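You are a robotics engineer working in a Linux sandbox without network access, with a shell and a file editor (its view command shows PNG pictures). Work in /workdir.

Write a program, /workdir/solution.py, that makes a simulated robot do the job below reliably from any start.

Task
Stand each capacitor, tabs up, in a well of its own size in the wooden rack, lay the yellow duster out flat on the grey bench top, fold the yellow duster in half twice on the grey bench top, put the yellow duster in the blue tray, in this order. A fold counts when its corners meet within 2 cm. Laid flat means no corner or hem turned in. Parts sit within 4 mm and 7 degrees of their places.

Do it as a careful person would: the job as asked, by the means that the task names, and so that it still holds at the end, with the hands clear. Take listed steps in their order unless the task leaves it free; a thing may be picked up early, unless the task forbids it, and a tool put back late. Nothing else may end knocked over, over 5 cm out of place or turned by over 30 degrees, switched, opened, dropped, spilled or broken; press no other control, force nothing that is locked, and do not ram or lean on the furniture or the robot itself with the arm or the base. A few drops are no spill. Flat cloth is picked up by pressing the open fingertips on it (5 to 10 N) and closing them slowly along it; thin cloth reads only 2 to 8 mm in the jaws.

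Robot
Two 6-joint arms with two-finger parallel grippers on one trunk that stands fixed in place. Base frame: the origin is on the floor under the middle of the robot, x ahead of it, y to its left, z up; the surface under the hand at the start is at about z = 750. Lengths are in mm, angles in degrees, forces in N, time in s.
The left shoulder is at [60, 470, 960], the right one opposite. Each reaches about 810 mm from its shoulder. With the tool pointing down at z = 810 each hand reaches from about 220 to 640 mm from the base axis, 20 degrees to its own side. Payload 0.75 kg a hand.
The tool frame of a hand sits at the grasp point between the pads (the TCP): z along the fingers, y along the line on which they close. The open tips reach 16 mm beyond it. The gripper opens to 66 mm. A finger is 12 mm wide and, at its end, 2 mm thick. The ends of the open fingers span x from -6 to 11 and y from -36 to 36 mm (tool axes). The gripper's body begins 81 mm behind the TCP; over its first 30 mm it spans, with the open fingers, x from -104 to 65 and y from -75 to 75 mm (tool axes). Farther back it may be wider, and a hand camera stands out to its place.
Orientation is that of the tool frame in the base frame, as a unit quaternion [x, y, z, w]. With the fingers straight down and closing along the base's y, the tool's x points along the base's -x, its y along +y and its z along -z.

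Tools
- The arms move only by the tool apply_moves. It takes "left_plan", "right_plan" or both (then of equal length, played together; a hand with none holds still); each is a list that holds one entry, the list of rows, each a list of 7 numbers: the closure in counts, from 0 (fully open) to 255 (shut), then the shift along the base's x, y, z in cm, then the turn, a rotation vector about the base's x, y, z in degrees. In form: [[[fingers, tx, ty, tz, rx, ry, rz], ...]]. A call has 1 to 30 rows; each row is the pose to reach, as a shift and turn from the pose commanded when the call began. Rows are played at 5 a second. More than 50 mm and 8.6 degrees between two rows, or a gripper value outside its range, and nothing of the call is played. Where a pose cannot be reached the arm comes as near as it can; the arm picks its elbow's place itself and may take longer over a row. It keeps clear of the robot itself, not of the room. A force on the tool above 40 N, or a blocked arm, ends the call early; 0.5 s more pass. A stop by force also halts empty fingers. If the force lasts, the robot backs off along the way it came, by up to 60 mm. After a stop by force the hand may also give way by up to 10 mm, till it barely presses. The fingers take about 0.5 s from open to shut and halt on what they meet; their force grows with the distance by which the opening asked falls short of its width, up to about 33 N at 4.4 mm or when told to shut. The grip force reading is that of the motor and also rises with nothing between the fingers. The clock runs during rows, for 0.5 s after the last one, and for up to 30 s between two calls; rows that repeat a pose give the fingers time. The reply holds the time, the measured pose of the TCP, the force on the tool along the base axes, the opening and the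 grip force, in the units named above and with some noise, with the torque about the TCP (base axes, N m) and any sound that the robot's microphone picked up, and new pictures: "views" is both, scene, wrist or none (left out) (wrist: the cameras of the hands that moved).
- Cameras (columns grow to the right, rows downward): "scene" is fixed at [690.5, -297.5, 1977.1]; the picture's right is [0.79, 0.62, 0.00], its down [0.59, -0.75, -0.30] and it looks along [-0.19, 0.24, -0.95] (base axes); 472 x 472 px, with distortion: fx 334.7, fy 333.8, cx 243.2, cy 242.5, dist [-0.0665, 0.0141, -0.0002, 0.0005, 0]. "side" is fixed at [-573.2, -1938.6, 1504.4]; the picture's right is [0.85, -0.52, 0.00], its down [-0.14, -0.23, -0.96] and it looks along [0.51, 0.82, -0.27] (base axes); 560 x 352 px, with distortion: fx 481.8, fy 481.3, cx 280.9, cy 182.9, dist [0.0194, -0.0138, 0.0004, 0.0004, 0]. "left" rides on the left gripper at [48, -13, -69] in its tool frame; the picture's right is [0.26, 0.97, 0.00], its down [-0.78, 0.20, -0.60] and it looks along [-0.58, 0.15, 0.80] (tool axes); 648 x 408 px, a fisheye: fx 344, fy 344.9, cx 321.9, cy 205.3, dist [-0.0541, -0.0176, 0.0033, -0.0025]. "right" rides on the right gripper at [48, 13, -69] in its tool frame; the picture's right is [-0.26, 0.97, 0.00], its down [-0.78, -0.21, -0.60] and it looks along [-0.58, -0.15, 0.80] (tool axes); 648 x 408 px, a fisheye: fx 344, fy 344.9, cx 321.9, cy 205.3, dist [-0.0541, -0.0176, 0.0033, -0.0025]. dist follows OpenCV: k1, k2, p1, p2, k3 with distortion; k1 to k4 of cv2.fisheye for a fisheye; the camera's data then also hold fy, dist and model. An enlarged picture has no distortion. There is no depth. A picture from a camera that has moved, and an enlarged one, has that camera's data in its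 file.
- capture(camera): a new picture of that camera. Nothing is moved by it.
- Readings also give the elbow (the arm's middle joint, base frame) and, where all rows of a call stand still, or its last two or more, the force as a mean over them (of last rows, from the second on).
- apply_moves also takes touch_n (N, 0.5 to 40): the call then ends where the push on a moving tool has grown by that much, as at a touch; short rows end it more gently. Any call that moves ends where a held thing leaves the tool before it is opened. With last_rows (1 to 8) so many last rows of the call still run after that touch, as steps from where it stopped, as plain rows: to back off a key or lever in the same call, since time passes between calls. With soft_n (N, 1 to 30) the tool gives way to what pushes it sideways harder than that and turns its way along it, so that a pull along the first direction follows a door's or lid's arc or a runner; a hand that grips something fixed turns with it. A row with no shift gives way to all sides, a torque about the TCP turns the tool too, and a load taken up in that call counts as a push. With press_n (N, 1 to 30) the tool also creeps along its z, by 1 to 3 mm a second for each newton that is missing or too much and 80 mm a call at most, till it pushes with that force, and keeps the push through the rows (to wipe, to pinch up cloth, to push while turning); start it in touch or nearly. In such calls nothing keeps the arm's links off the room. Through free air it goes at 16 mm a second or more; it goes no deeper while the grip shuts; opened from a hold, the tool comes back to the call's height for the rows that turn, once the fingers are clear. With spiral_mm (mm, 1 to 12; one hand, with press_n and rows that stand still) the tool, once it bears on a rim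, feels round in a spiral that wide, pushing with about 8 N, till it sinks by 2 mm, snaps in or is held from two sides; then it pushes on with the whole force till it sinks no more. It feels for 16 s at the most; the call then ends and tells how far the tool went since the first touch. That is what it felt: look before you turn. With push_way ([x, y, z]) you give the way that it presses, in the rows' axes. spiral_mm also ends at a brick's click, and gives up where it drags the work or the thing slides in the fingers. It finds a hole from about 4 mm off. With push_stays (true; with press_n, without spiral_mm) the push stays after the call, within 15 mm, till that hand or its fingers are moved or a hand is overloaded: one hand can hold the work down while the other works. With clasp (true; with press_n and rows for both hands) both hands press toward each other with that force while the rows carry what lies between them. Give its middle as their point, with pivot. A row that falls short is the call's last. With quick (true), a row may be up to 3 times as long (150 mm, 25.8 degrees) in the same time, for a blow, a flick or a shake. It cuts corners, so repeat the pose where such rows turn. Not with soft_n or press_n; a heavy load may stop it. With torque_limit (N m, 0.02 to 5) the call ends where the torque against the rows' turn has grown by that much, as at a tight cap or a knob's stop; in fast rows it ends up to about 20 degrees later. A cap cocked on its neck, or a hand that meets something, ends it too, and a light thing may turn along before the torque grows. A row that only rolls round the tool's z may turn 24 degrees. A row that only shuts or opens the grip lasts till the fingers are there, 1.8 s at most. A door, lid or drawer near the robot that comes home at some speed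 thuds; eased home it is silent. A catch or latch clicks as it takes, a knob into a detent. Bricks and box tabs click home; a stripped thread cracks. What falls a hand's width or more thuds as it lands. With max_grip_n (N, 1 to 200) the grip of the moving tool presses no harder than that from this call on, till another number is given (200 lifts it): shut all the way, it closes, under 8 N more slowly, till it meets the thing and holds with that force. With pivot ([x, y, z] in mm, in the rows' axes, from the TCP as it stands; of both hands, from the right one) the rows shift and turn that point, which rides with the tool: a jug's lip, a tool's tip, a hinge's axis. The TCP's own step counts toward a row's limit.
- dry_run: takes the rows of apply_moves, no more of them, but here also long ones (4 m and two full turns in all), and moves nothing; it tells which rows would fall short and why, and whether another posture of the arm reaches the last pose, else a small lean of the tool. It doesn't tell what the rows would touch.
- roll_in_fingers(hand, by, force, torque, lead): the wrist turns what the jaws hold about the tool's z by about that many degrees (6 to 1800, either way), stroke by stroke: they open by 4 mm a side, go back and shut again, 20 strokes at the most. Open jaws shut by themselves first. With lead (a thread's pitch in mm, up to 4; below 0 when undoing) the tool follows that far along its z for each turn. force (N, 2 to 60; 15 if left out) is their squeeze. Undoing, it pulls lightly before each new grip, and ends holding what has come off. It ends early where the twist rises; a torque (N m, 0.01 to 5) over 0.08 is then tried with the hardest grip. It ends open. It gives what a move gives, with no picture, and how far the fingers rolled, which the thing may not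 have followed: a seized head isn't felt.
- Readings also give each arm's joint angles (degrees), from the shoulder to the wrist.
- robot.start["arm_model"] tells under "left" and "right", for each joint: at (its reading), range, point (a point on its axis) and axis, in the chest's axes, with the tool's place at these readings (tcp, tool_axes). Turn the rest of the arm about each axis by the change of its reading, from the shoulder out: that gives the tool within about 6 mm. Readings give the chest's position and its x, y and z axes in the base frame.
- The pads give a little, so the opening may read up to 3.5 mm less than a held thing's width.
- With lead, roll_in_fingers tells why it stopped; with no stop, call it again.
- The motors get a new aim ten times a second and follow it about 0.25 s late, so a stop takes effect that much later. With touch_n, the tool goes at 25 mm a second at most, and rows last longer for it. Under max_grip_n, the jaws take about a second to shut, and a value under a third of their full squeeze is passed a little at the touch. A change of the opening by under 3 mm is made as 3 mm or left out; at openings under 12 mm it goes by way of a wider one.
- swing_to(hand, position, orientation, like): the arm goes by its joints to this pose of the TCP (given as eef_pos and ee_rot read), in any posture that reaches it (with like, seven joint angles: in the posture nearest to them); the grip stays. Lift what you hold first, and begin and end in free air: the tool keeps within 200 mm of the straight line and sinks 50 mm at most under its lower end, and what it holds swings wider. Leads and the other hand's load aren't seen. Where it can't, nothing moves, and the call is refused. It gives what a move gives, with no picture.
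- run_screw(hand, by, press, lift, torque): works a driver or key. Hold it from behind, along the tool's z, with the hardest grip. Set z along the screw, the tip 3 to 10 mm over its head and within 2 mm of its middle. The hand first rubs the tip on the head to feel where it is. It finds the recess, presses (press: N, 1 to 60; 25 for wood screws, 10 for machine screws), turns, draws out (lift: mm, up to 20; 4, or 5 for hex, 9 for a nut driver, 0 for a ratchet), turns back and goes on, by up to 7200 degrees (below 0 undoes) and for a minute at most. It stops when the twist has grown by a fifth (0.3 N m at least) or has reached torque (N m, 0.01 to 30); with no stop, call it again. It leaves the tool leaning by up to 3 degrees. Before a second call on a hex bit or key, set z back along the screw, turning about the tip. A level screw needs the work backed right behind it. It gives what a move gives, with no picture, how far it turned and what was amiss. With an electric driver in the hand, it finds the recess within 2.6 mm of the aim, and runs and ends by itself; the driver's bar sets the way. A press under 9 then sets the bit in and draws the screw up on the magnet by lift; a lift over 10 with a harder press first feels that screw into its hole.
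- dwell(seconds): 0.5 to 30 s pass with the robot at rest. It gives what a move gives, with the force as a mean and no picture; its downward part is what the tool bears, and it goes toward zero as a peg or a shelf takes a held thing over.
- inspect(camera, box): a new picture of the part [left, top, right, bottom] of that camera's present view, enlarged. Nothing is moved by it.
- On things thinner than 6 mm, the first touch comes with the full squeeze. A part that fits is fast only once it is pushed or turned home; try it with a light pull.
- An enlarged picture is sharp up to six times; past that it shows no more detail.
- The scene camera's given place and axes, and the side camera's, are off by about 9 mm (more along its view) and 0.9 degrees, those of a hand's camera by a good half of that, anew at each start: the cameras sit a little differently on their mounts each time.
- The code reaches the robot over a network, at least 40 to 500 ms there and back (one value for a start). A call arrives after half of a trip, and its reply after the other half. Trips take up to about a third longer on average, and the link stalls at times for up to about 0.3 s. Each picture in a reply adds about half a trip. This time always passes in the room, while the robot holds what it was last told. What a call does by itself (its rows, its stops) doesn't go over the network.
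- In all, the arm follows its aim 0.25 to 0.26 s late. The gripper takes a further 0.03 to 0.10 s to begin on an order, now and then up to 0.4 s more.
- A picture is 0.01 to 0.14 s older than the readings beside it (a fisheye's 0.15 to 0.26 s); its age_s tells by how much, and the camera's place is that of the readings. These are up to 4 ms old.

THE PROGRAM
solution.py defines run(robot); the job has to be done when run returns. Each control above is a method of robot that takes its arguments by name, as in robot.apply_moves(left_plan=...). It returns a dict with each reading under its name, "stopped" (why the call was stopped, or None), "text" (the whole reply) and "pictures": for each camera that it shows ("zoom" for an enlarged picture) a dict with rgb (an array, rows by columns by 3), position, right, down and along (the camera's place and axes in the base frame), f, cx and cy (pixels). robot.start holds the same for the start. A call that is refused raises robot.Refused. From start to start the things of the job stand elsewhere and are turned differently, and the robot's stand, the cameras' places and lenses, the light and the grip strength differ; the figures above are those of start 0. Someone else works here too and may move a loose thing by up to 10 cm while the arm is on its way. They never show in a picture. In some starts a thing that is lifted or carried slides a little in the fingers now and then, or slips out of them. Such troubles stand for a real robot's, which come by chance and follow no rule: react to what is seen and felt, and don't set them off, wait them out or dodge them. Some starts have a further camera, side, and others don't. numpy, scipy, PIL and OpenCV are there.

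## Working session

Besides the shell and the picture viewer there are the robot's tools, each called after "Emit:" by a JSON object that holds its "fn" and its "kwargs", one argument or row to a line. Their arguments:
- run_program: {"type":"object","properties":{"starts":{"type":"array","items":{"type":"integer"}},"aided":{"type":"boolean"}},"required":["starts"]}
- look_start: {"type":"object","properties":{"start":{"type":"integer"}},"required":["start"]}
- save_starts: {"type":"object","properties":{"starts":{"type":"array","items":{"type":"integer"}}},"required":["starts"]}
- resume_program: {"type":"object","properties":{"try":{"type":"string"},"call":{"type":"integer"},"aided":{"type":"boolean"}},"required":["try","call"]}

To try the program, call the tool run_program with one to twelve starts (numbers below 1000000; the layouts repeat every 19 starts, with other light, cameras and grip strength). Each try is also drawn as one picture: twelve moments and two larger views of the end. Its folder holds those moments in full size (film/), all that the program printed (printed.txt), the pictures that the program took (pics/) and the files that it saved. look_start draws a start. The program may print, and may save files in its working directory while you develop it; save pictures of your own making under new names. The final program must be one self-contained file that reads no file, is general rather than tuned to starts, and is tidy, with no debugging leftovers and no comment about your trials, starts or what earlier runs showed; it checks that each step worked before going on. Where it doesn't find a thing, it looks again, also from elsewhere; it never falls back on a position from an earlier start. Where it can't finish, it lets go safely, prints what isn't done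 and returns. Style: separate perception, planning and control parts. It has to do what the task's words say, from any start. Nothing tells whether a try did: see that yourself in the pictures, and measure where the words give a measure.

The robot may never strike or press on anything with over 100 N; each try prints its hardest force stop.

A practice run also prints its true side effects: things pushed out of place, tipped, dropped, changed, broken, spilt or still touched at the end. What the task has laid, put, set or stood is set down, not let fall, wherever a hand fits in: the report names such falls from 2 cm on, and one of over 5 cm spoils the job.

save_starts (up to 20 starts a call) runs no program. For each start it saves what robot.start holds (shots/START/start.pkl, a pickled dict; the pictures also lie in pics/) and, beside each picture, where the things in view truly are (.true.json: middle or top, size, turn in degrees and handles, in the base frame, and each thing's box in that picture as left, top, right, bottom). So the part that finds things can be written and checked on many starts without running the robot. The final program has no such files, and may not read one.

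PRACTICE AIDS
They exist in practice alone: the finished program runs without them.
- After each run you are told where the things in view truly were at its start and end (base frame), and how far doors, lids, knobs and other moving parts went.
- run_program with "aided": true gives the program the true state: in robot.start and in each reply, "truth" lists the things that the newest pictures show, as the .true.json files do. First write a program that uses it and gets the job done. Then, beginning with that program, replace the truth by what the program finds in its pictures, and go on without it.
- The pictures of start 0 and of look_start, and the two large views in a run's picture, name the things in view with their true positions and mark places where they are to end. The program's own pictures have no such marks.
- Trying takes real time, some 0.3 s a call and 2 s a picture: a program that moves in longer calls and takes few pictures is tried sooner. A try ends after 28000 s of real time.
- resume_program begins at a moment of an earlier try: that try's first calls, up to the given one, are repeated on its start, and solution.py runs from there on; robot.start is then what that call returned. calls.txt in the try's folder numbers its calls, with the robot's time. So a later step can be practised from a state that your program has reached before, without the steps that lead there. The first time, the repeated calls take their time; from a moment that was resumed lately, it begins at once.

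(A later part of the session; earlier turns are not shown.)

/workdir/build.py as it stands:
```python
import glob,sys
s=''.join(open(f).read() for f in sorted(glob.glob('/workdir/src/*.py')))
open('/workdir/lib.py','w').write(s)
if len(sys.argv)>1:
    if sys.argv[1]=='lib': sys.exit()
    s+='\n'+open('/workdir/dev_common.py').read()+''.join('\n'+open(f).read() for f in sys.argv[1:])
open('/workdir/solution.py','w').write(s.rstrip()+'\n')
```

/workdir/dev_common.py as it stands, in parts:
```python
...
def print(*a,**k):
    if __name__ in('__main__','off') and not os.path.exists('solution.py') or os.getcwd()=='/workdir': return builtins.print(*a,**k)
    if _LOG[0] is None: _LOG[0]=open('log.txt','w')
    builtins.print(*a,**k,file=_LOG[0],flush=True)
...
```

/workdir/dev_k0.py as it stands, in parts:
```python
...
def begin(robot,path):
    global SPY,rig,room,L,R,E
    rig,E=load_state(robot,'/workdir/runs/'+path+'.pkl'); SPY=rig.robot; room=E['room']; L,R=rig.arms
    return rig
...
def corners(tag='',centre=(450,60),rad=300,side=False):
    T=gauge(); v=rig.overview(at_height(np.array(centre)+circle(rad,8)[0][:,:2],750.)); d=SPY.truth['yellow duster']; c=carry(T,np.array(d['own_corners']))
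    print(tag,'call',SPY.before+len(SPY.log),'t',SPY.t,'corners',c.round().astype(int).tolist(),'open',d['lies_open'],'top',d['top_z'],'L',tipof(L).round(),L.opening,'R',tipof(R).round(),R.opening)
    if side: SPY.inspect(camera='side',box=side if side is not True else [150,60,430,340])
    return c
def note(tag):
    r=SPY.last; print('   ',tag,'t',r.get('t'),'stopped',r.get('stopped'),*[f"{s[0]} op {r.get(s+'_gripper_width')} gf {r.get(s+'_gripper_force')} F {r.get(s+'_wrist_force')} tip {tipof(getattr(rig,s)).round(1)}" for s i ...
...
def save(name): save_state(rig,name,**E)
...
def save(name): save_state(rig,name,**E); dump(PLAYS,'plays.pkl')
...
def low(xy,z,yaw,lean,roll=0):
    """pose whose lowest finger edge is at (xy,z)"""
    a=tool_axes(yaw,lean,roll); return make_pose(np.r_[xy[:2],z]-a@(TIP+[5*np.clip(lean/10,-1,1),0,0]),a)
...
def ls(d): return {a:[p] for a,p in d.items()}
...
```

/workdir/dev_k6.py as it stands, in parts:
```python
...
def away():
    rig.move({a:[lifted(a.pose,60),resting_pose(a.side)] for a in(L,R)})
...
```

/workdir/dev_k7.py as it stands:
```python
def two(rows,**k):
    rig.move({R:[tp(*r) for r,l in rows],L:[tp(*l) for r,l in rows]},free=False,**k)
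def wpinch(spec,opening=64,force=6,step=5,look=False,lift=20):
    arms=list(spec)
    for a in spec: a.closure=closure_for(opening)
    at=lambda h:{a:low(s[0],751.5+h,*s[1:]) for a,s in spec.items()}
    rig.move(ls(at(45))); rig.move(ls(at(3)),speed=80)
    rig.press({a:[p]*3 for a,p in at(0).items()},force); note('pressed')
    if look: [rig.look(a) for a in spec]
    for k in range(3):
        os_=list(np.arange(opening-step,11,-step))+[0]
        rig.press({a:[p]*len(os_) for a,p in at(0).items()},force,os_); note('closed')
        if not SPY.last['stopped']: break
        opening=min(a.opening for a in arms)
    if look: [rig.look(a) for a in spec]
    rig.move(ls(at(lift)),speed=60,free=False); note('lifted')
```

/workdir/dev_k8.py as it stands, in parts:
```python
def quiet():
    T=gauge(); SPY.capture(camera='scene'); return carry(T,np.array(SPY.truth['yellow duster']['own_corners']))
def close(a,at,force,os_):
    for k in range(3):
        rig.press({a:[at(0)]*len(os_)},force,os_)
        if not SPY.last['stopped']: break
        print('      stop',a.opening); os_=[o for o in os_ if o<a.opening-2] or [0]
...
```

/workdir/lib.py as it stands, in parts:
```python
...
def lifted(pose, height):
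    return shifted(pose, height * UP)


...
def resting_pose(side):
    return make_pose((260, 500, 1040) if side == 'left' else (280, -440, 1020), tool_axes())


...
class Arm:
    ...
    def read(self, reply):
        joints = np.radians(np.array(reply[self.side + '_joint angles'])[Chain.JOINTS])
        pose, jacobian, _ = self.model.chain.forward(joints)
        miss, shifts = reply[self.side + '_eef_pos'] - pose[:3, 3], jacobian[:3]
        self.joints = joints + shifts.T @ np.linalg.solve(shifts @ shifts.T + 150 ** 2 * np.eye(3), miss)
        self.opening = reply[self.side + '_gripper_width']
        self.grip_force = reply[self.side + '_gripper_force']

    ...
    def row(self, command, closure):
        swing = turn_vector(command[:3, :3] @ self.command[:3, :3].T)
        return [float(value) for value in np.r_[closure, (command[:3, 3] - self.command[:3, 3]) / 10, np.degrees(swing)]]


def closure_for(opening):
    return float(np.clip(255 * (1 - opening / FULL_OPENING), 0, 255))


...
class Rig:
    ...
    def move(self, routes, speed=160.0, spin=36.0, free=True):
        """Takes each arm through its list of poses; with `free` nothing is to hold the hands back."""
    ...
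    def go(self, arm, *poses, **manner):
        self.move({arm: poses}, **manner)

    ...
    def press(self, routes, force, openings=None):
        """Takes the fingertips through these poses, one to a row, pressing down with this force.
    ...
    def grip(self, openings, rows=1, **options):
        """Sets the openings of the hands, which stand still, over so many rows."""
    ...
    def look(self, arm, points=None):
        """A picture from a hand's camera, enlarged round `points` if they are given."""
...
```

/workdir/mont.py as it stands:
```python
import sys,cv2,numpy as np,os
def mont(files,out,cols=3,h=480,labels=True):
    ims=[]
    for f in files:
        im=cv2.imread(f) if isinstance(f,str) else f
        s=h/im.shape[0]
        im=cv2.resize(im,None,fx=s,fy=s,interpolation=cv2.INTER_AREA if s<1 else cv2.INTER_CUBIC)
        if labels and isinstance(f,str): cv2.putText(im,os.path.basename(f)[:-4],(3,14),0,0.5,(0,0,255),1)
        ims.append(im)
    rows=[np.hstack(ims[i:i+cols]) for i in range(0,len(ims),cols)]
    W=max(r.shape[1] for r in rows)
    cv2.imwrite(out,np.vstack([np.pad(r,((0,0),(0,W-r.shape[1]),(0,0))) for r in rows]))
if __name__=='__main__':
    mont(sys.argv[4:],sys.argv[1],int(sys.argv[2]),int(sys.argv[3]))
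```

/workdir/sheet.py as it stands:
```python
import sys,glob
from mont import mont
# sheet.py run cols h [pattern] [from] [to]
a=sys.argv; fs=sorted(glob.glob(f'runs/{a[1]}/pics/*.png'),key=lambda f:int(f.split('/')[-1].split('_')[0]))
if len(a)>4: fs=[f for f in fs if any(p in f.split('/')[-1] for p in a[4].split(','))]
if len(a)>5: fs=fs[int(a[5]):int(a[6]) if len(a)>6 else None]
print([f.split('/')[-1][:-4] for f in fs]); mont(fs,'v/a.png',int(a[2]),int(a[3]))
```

Emit:
{"fn": "resume_program", "kwargs": {
  "try": "runs/033_start13",
  "call": 388,
  "aided": true
}}

```text
start 13: the program ran to its end; ended at 719 s after 32 calls; force stops 0; side effects: none; picture: runs/034_start13/film.png
truly, at the start (base frame, mm): wooden capacitor rack middle [621.0, 366.0, 764.0], turned -72.0 degrees; blue capacitor middle [427.0, 353.0, 782.0], turned -123.0 degrees; blue capacitor middle [353.0, 551.0, 782.0], turned -109.0 degrees; white capacitor middle [352.0, 221.0, 785.0], turned -55.0 degrees; white capacitor middle [349.0, 462.0, 785.0], turned -62.0 degrees; silver capacitor middle [417.0, 456.0, 789.0], turned -81.0 degrees; silver capacitor middle [478.0, 445.0, 789.0], turned -80.0 degrees; black capacitor middle [476.0, 505.0, 793.0], turned -93.0 degrees; black capacitor middle [310.0, 282.0, 793.0], turned -96.0 degrees; yellow duster middle [431.0, 66.0, 768.0], its own corners [[517.0, 90.0, 751.0], [569.0, 37.0, 763.0], [298.0, 75.0, 752.0], [399.0, 164.0, 751.0]], 26% lying open; grey bench top top [600.0, 115.0, 750.0], turned 90.0 degrees; duster tray top [450.0, -250.0, 754.0], turned -90.0 degrees; blue tray middle [450.0, -250.0, 765.0], turned -90.0 degrees
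truly, at the end (base frame, mm): wooden capacitor rack middle [622.0, 366.0, 764.0], turned -72.0 degrees; blue capacitor middle [630.0, 461.0, 790.0], turned -113.0 degrees; blue capacitor middle [575.0, 443.0, 790.0], turned -139.0 degrees; white capacitor middle [592.0, 392.0, 793.0], turned -25.0 degrees; white capacitor middle [647.0, 409.0, 793.0], turned -52.0 degrees; silver capacitor middle [608.0, 337.0, 797.0], turned -89.0 degrees; silver capacitor middle [664.0, 354.0, 797.0], turned -111.0 degrees; black capacitor middle [682.0, 296.0, 801.0], turned -73.0 degrees; black capacitor middle [627.0, 278.0, 801.0], turned -117.0 degrees; yellow duster middle [393.0, 23.0, 754.0], its own corners [[500.0, -96.0, 751.0], [492.0, 136.0, 751.0], [479.0, 169.0, 753.0], [468.0, -126.0, 751.0]], 50% lying open; grey bench top top [600.0, 115.0, 750.0], turned 90.0 degrees; duster tray top [450.0, -250.0, 754.0], turned -90.0 degrees; blue tray middle [450.0, -250.0, 765.0], turned -90.0 degrees; wire brush middle [380.0, -750.0, 770.0], turned 160.0 degrees; steel motor plate middle [120.0, -750.0, 753.0], turned 90.0 degrees
```

```bash
cd /workdir && cut -c1-330 runs/034_start13/log.txt; python3 sheet.py 034_start13 4 330 right,left,zoom 1
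```

```text
(467, 30) 0 op 62 F 6 slow t 6.0 reads [11.6, 11.6, 11.1] gf 31.3 close [ 28.  37.  36.  27.] lift [ 24.  22.   5.   0.] call 398
end call 404 t 667.0 corners [[496, -106, 751], [493, 132, 751], [479, 167, 754], [473, -125, 751]] open 0.5 top 775.0 L [  260.   501.  1023.] 61.8 R [ 277. -439. 1004.] 30.2
(475, -60) 0 op 50 F 6 slow t 9.5 reads [4.1, 4.1, 2.4] gf 33.0 close [ 12.   1.   3.   2.] lift [ 41.   1.   1.   3.] call 414
end call 420 t 718.2 corners [[502, -100, 751], [494, 132, 751], [481, 165, 753], [470, -130, 751]] open 0.5 top 774.0 L [  260.   501.  1024.] 61.8 R [ 280. -440. 1004.] 50.2
['456_left', '462_zoom', '472_right', '478_zoom']
```

View /workdir/v/a.png

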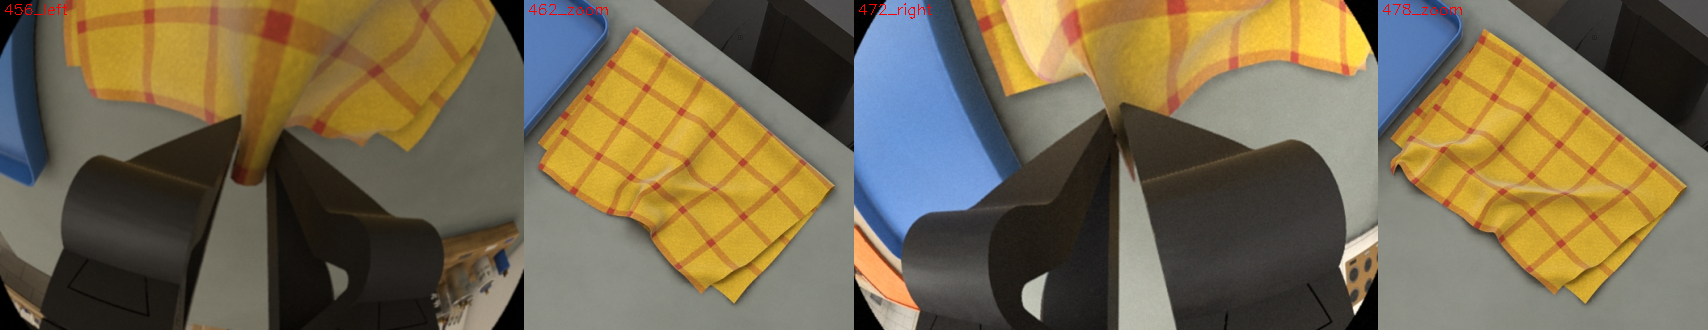

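```bash
cd /workdir && cat > dev_k9.py <<'E'
def t2(a,depth,y,yaw,lean,opening,force,mode,lift=60):
    c0=quiet(); lo=c0[[3,2]]; up=c0[[0,1]]
    x=min(np.interp(y,lo[:,1],lo[:,0]),np.interp(y,up[:,1],up[:,0]))-depth
    at=lambda h,dy=0:low((x,y),751.5+h,yaw+dy,lean)
    a.closure=closure_for(opening); rig.go(a,at(60)); rig.go(a,at(3),speed=80); rig.press({a:[at(0)]*3},force); t0=SPY.t
    if 'fast' in mode: close(a,at,force,[0])
    elif 'half' in mode: close(a,at,force,list(np.arange(opening-5,17,-5))+[16])
    else: close(a,at,force,list(np.arange(opening-5,11,-5))+[0])
    o=[a.opening]; c1=quiet(); rig.look(a)
    if 'half' in mode:
        rig.go(a,at(0.5),free=False,speed=40); close(a,lambda h:at(0.5),0,[0]); o.append(a.opening)
    if 're' in mode:
        close(a,at,force,[20]); close(a,at,force,[0]); o.append(a.opening)
    if 'twist' in mode:
        rig.press({a:[at(0,d) for d in (6,12,18,12,6,0,-6,-12,-18,-12,-6,0)]},force); o.append(a.opening)
    try: rig.go(a,at(lift),speed=60,free=False)
    except Trouble as e: print(e)
    c2=quiet(); o.append(a.opening); rig.look(a); SPY.inspect(camera='side',box=[250,170,350,270])
    print((round(x),y),yaw,'op',opening,'F',force,mode,'reads',o,'gf',a.grip_force,'close',np.linalg.norm(c1-c0,axis=1).round(),'lift',np.linalg.norm(c2-c1,axis=1).round(),'call',SPY.before+len(SPY.log))
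    rig.go(a,at(3),speed=60,free=False); rig.press({a:[at(0)]*2},force); rig.press({a:[at(0)]*4},force,list(np.linspace(14,opening,4))); rig.go(a,at(30),free=False)
    rig.go(a,lifted(a.pose,60),resting_pose(a.side))
def run(robot):
    begin(robot,'033_start13/folded')
    t2(L,12,97,0,0,50,9,'fast')
    t2(R,12,-50,0,0,64,6,'twist')
E
python3 build.py dev_k0.py dev_k6.py dev_k7.py dev_k8.py dev_k9.py
```

```text
(no output)
```

Emit:
{"fn": "resume_program", "kwargs": {
  "try": "runs/033_start13",
  "call": 388,
  "aided": true
}}

```text
start 13: the program crashed; ended at 679 s after 23 calls; force stops 0; side effects: duster is still touched; picture: runs/035_start13/film.png
truly, at the start (base frame, mm): wooden capacitor rack middle [621.0, 366.0, 764.0], turned -72.0 degrees; blue capacitor middle [427.0, 353.0, 782.0], turned -123.0 degrees; blue capacitor middle [353.0, 551.0, 782.0], turned -109.0 degrees; white capacitor middle [352.0, 221.0, 785.0], turned -55.0 degrees; white capacitor middle [349.0, 462.0, 785.0], turned -62.0 degrees; silver capacitor middle [417.0, 456.0, 789.0], turned -81.0 degrees; silver capacitor middle [478.0, 445.0, 789.0], turned -80.0 degrees; black capacitor middle [476.0, 505.0, 793.0], turned -93.0 degrees; black capacitor middle [310.0, 282.0, 793.0], turned -96.0 degrees; yellow duster middle [431.0, 66.0, 768.0], its own corners [[517.0, 90.0, 751.0], [569.0, 37.0, 763.0], [298.0, 75.0, 752.0], [399.0, 164.0, 751.0]], 26% lying open; grey bench top top [600.0, 115.0, 750.0], turned 90.0 degrees; duster tray top [450.0, -250.0, 754.0], turned -90.0 degrees; blue tray middle [450.0, -250.0, 765.0], turned -90.0 degrees
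truly, at the end (base frame, mm): wooden capacitor rack middle [622.0, 366.0, 764.0], turned -72.0 degrees; blue capacitor middle [630.0, 461.0, 790.0], turned -113.0 degrees; blue capacitor middle [575.0, 443.0, 790.0], turned -139.0 degrees; white capacitor middle [592.0, 392.0, 793.0], turned -25.0 degrees; white capacitor middle [647.0, 409.0, 793.0], turned -52.0 degrees; silver capacitor middle [608.0, 337.0, 797.0], turned -89.0 degrees; silver capacitor middle [664.0, 354.0, 797.0], turned -111.0 degrees; black capacitor middle [682.0, 296.0, 801.0], turned -73.0 degrees; black capacitor middle [627.0, 278.0, 801.0], turned -117.0 degrees; yellow duster middle [400.0, 44.0, 753.0], its own corners [[499.0, -49.0, 752.0], [484.0, 178.0, 756.0], [492.0, 179.0, 751.0], [494.0, -55.0, 750.0]], 46% lying open; grey bench top top [600.0, 115.0, 750.0], turned 90.0 degrees; duster tray top [450.0, -250.0, 754.0], turned -90.0 degrees; blue tray middle [450.0, -250.0, 765.0], turned -90.0 degrees
Traceback (most recent call last):
  File "solution.py", line 2076, in run
    t2(R,12,-50,0,0,64,6,'twist')
    ~~^^^^^^^^^^^^^^^^^^^^^^^^^^^
  File "solution.py", line 2066, in t2
    rig.press({a:[at(0,d) for d in (6,12,18,12,6,0,-6,-12,-18,-12,-6,0)]},force); o.append(a.opening)
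    ~~~~~~~~~^^^^^^^^^^^^^^^^^^^^^^^^^^^^^^^^^^^^^^^^^^^^^^^^^^^^^^^^^^^^^^^^^^^
  File "solution.py", line 1495, in press
    commands = [[arm.model.chain.pose(arm.pressing_aim(joints, force)) for joints in arm.joints_along(routes[arm])] for arm in arms]
                                                                                     ~~~~~~~~~~~~~~~~^^^^^^^^^^^^^
  File "solution.py", line 1348, in joints_along
    raise Trouble(f'the {self.side} arm does not reach {np.round(pose[:3, 3])}')
<run_path>.Trouble: the right arm does not reach [484. -49. 768.]
```

```bash
cd /workdir && cut -c1-330 runs/035_start13/log.txt; python3 sheet.py 035_start13 3 330 right,left,zoom 1
```

```text
(458, 97) 0 op 50 F 9 fast reads [8.4, 3.5] gf 32.4 close [ 22.  21.  33.  21.] lift [ 22.  21.  29.  21.] call 399
['454_left', '457_left', '458_zoom', '470_right']
```

View /workdir/v/a.png

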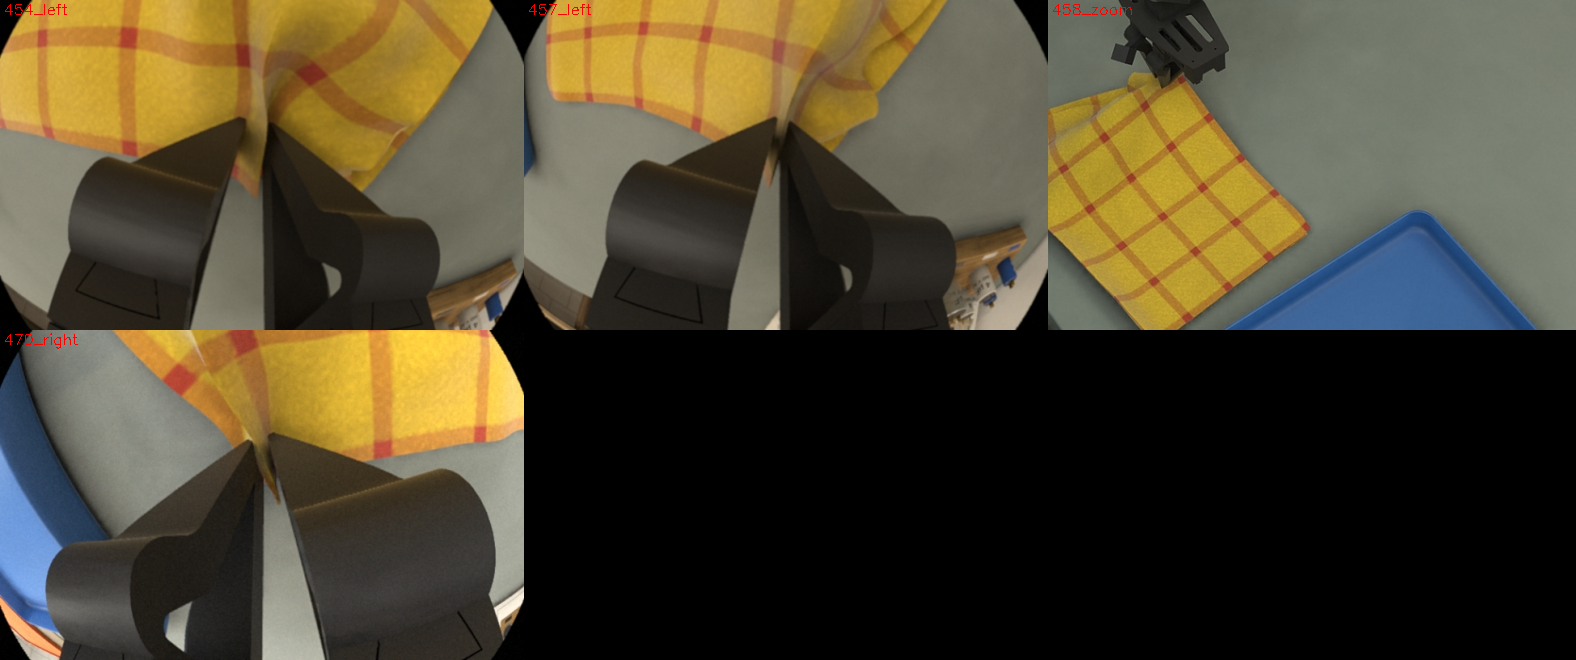

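```bash
cd /workdir
cat > dev_k9.py <<'E'
def fpinch(spec,opening=50,force=9,look=False,lift=20):
    arms=list(spec)
    for a in spec: a.closure=closure_for(opening)
    at=lambda h:{a:low(s[0],751.5+h,*s[1:]) for a,s in spec.items()}
    rig.move(ls(at(45))); rig.move(ls(at(3)),speed=80)
    rig.press({a:[p]*3 for a,p in at(0).items()},force); note('pressed')
    for k in range(3):
        rig.press({a:[p] for a,p in at(0).items()},force,[0]); note('closed')
        if not SPY.last['stopped']: break
    if look: [rig.look(a) for a in spec]
    try: rig.move(ls(at(lift)),speed=60,free=False)
    except Trouble as e: print(e)
    note('lifted')
def fold2():
    two([(((295,30,905),10,22,10),((452,30,905),-10,5,-5)),(((295,135,910),10,25,20),((452,135,910),0,0,0))],speed=110); note('up')
    c=corners('up',side=[220,130,380,290]); [rig.look(a) for a in(L,R)]; save('up')
    two([(((295,120,878),10,25,20),((452,120,878),0,0,0)),
(((295,85,845),10,25,15),((452,85,845),0,0,0)),
(((295,30,795),5,22,10),((452,30,795),0,2,-5)),
(((295,0,770),0,22,10),((452,0,770),0,2,-10)),
(((295,-8,765),0,22,10),((452,-8,765),0,2,-12))],speed=100); note('down')
    c=corners('down',centre=(380,30),rad=190); [rig.look(a) for a in(L,R)]; save('down')
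    rig.grip({L:30,R:30},rows=1); away()
    c=corners('folded',side=[220,130,380,290],centre=(380,30),rad=190); save('folded2')
def run(robot):
    begin(robot,'033_start13/folded')
    y=22.5
    fpinch({R:((297,y),0,22),L:((455,y),-4,3)},look=True)
    corners('pinched')
    if min(L.opening,R.opening)<1 or L.opening>6: return
    fold2()
E
python3 build.py dev_k0.py dev_k6.py dev_k7.py dev_k8.py dev_k9.py
```

```text
(no output)
```

Emit:
{"fn": "resume_program", "kwargs": {
  "try": "runs/033_start13",
  "call": 388,
  "aided": true
}}

```text
start 13: the program ran to its end; ended at 670 s after 21 calls; force stops 0; side effects: none; picture: runs/036_start13/film.png
truly, at the start (base frame, mm): wooden capacitor rack middle [621.0, 366.0, 764.0], turned -72.0 degrees; blue capacitor middle [427.0, 353.0, 782.0], turned -123.0 degrees; blue capacitor middle [353.0, 551.0, 782.0], turned -109.0 degrees; white capacitor middle [352.0, 221.0, 785.0], turned -55.0 degrees; white capacitor middle [349.0, 462.0, 785.0], turned -62.0 degrees; silver capacitor middle [417.0, 456.0, 789.0], turned -81.0 degrees; silver capacitor middle [478.0, 445.0, 789.0], turned -80.0 degrees; black capacitor middle [476.0, 505.0, 793.0], turned -93.0 degrees; black capacitor middle [310.0, 282.0, 793.0], turned -96.0 degrees; yellow duster middle [431.0, 66.0, 768.0], its own corners [[517.0, 90.0, 751.0], [569.0, 37.0, 763.0], [298.0, 75.0, 752.0], [399.0, 164.0, 751.0]], 26% lying open; grey bench top top [600.0, 115.0, 750.0], turned 90.0 degrees; duster tray top [450.0, -250.0, 754.0], turned -90.0 degrees; blue tray middle [450.0, -250.0, 765.0], turned -90.0 degrees
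truly, at the end (base frame, mm): wooden capacitor rack middle [622.0, 366.0, 764.0], turned -72.0 degrees; blue capacitor middle [630.0, 461.0, 790.0], turned -113.0 degrees; blue capacitor middle [575.0, 443.0, 790.0], turned -139.0 degrees; white capacitor middle [592.0, 392.0, 793.0], turned -25.0 degrees; white capacitor middle [647.0, 409.0, 793.0], turned -52.0 degrees; silver capacitor middle [608.0, 337.0, 797.0], turned -89.0 degrees; silver capacitor middle [664.0, 354.0, 797.0], turned -111.0 degrees; black capacitor middle [682.0, 296.0, 801.0], turned -73.0 degrees; black capacitor middle [627.0, 278.0, 801.0], turned -117.0 degrees; yellow duster middle [350.0, 63.0, 765.0], its own corners [[470.0, 97.0, 757.0], [438.0, 111.0, 751.0], [423.0, 121.0, 751.0], [338.0, 8.0, 751.0]], 27% lying open; grey bench top top [600.0, 115.0, 750.0], turned 90.0 degrees; duster tray top [450.0, -250.0, 754.0], turned -90.0 degrees; blue tray middle [450.0, -250.0, 765.0], turned -90.0 degrees; wire brush middle [380.0, -750.0, 770.0], turned 160.0 degrees; steel motor plate middle [120.0, -750.0, 753.0], turned 90.0 degrees
```

```bash
cd /workdir && cut -c1-330 runs/036_start13/log.txt; python3 sheet.py 036_start13 4 300 right,left,zoom 1
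```

```text
    pressed t 645.9 stopped None l op 49.7 gf 0.0 F [-3.1, 3.7, 20.3] tip [ 454.7   20.8  753.7] r op 50.2 gf 0.0 F [0.7, -2.9, 15.9] tip [ 298.2   21.   752.9]
    closed t 651.6 stopped None l op 11.1 gf 30.7 F [-3.0, 3.5, 20.0] tip [ 452.9   17.8  753.6] r op 2.7 gf 15.2 F [-1.4, -6.6, 14.8] tip [ 298.6   20.5  752.8]
    lifted t 654.0 stopped None l op 2.2 gf 33.2 F [13.4, -16.4, 0.7] tip [ 457.8   17.4  773.3] r op 2.7 gf 14.3 F [0.5, -2.2, -1.2] tip [ 303.5   22.3  773.4]
pinched call 396 t 654.0 corners [[474, -107, 751], [471, 135, 753], [474, 146, 751], [466, -116, 751]] open 0.44 top 791.0 L [ 458.   17.  773.] 2.2 R [ 303.   22.  773.] 2.7
    up t 657.8 stopped None l op 2.2 gf 33.1 F [10.1, -10.1, 3.9] tip [ 452.   132.4  909.6] r op 2.7 gf 14.4 F [-3.3, -14.7, -5.6] tip [ 297.8  133.2  908. ]
up call 398 t 657.8 corners [[475, 108, 784], [460, 133, 785], [430, 116, 751], [341, 17, 751]] open 0.17 top 927.0 L [ 452.  132.  910.] 2.2 R [ 298.  133.  908.] 2.7
STATE up call 401 t 657.8 real 57
    down t 662.4 stopped None l op 2.2 gf 32.5 F [-12.1, 13.3, -0.6] tip [451.9  -7.9 763.1] r op 2.7 gf 14.4 F [0.3, -0.5, -0.5] tip [297.4  -6.8 766.5]
down call 403 t 662.4 corners [[471, 89, 757], [440, 107, 751], [422, 119, 751], [341, 3, 751]] open 0.24 top 796.0 L [452.  -8. 763.] 2.2 R [297.  -7. 766.] 2.7
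STATE down call 405 t 662.4 real 74
folded call 408 t 669.6 corners [[472, 93, 757], [440, 107, 751], [425, 117, 751], [340, 4, 751]] open 0.27 top 795.0 L [  263.   500.  1026.] 30.0 R [ 277. -442. 1001.] 29.7
STATE folded2 call 409 t 669.6 real 84
['452_right', '453_left', '455_zoom', '457_zoom', '458_zoom', '459_left', '460_right', '462_zoom', '463_left', '464_right', '467_zoom', '468_zoom']
```

View /workdir/v/a.png

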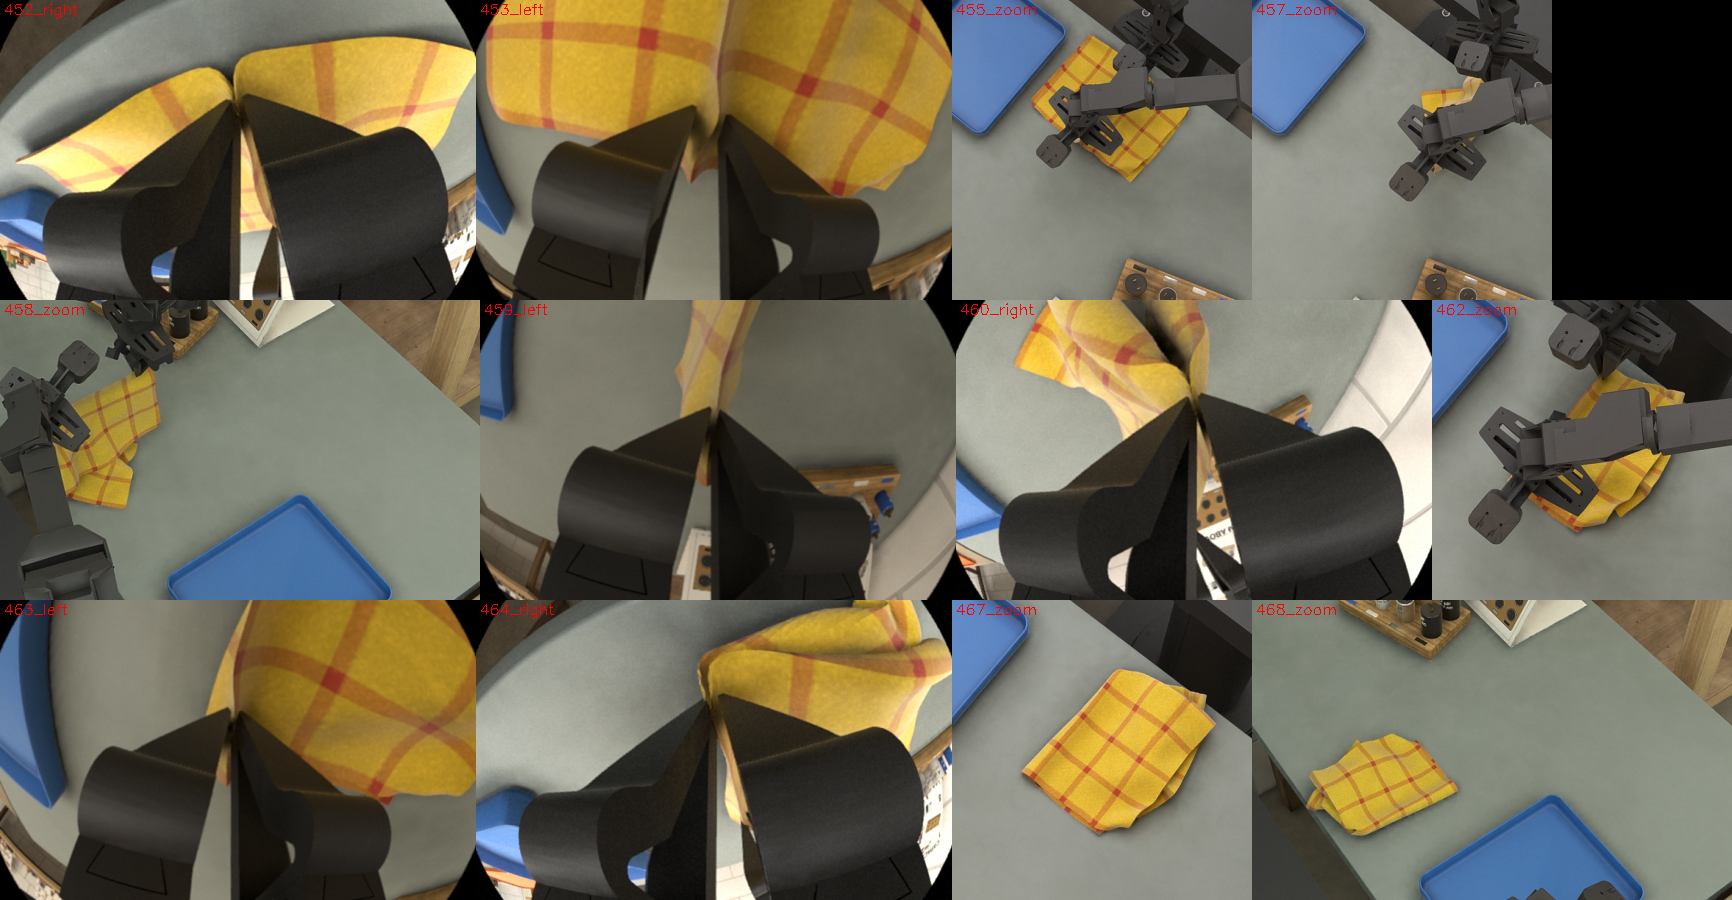

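```bash
cd /workdir
python3 - <<'E'
s=open('/workdir/dev_k9.py').read()
s=s[:s.index('def run(')]
open('/workdir/dev_k9.py','w').write(s)
open('/workdir/dev_k10.py','w').write('''
def gpinch(spec,opening=60,force=9,look=False,lift=12):
    arms=list(spec)
    for a in spec: a.closure=closure_for(opening)
    at=lambda h:{a:low(s[0],751.5+h,*s[1:]) for a,s in spec.items()}
    rig.move(ls(at(45))); rig.move(ls(at(3)),speed=80)
    rig.press({a:[p]*3 for a,p in at(0).items()},force); note('pressed')
    for k in range(3):
        rig.press({a:[p] for a,p in at(0).items()},force,[0]); note('closed')
        if not SPY.last['stopped']: break
    if look: [rig.look(a) for a in spec]
    for f in (2,-1): rig.press({a:[p]*3 for a,p in at(0).items()},f); note('eased %s'%f)
    for h in (3.5,6,lift):
        try: rig.move(ls(at(h)),speed=20,free=False)
        except Trouble as e: print(e)
        note('lifted %s'%h)
def run(robot):
    begin(robot,'033_start13/folded')
    y=21
    rig.go(R,low((297,y),800,0,22))
    gpinch({L:((455,y),-4,3)},look=True); corners('L')
    gpinch({R:((297,y),0,22)},look=True); corners('R')
    if min(L.opening,R.opening)<1 or not 2.8<L.opening<6: return
    fold2()
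''')
E
python3 build.py dev_k0.py dev_k6.py dev_k7.py dev_k8.py dev_k9.py dev_k10.py
```

```text
(no output)
```

Emit:
{"fn": "resume_program", "kwargs": {
  "try": "runs/033_start13",
  "call": 388,
  "aided": true
}}

```text
start 13: the program crashed; ended at 649 s after 5 calls; force stops 0; side effects: none; picture: runs/037_start13/film.png
truly, at the start (base frame, mm): wooden capacitor rack middle [621.0, 366.0, 764.0], turned -72.0 degrees; blue capacitor middle [427.0, 353.0, 782.0], turned -123.0 degrees; blue capacitor middle [353.0, 551.0, 782.0], turned -109.0 degrees; white capacitor middle [352.0, 221.0, 785.0], turned -55.0 degrees; white capacitor middle [349.0, 462.0, 785.0], turned -62.0 degrees; silver capacitor middle [417.0, 456.0, 789.0], turned -81.0 degrees; silver capacitor middle [478.0, 445.0, 789.0], turned -80.0 degrees; black capacitor middle [476.0, 505.0, 793.0], turned -93.0 degrees; black capacitor middle [310.0, 282.0, 793.0], turned -96.0 degrees; yellow duster middle [431.0, 66.0, 768.0], its own corners [[517.0, 90.0, 751.0], [569.0, 37.0, 763.0], [298.0, 75.0, 752.0], [399.0, 164.0, 751.0]], 26% lying open; grey bench top top [600.0, 115.0, 750.0], turned 90.0 degrees; duster tray top [450.0, -250.0, 754.0], turned -90.0 degrees; blue tray middle [450.0, -250.0, 765.0], turned -90.0 degrees
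truly, at the end (base frame, mm): wooden capacitor rack middle [622.0, 366.0, 764.0], turned -72.0 degrees; blue capacitor middle [630.0, 461.0, 790.0], turned -113.0 degrees; blue capacitor middle [575.0, 443.0, 790.0], turned -139.0 degrees; white capacitor middle [592.0, 392.0, 793.0], turned -25.0 degrees; white capacitor middle [647.0, 409.0, 793.0], turned -52.0 degrees; silver capacitor middle [608.0, 337.0, 797.0], turned -89.0 degrees; silver capacitor middle [664.0, 354.0, 797.0], turned -111.0 degrees; black capacitor middle [682.0, 296.0, 801.0], turned -73.0 degrees; black capacitor middle [627.0, 278.0, 801.0], turned -117.0 degrees; yellow duster middle [378.0, 29.0, 753.0], its own corners [[473.0, -118.0, 751.0], [468.0, 167.0, 753.0], [469.0, 177.0, 751.0], [467.0, -120.0, 751.0]], 51% lying open; grey bench top top [600.0, 115.0, 750.0], turned 90.0 degrees; duster tray top [450.0, -250.0, 754.0], turned -90.0 degrees; blue tray middle [450.0, -250.0, 765.0], turned -90.0 degrees
Traceback (most recent call last):
  File "solution.py", line 2097, in run
    gpinch({L:((455,y),-4,3)},look=True); corners('L')
    ~~~~~~^^^^^^^^^^^^^^^^^^^^^^^^^^^^^^
  File "solution.py", line 2083, in gpinch
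    rig.press({a:[p]*3 for a,p in at(0).items()},force); note('pressed')
    ~~~~~~~~~^^^^^^^^^^^^^^^^^^^^^^^^^^^^^^^^^^^^^^^^^^
  File "solution.py", line 1499, in press
    self._play(arms, list(zip(*commands)), closures)
    ~~~~~~~~~~^^^^^^^^^^^^^^^^^^^^^^^^^^^^^^^^^^^^^^
  File "solution.py", line 1934, in _play
    r=_play0(s,arms,rows,closures,**o)
  File "solution.py", line 1447, in _play
    reply = self._call('apply_moves', **plans, **options)
  File "solution.py", line 1420, in _call
    reply = getattr(self.robot, control)(**arguments)
  File "solution.py", line 1840, in g
    t=time.time(); r=f(**kw); s.note(r); s.last=r
                     ~^^^^^^
Refused: row 1 steps farther than a row can; nothing moved
```

```bash
cd /workdir && cut -c1-330 runs/037_start13/log.txt; python3 sheet.py 037_start13 4 300 right,left,zoom 1
```

```text
[]cut: runs/037_start13/log.txt: No such file or directory
Traceback (most recent call last):
  File "/workdir/sheet.py", line 7, in <module>
    print([f.split('/')[-1][:-4] for f in fs]); mont(fs,'v/a.png',int(a[2]),int(a[3]))
                                                ~~~~^^^^^^^^^^^^^^^^^^^^^^^^^^^^^^^^^^
  File "/workdir/mont.py", line 11, in mont
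    W=max(r.shape[1] for r in rows)
ValueError: max() iterable argument is empty
```

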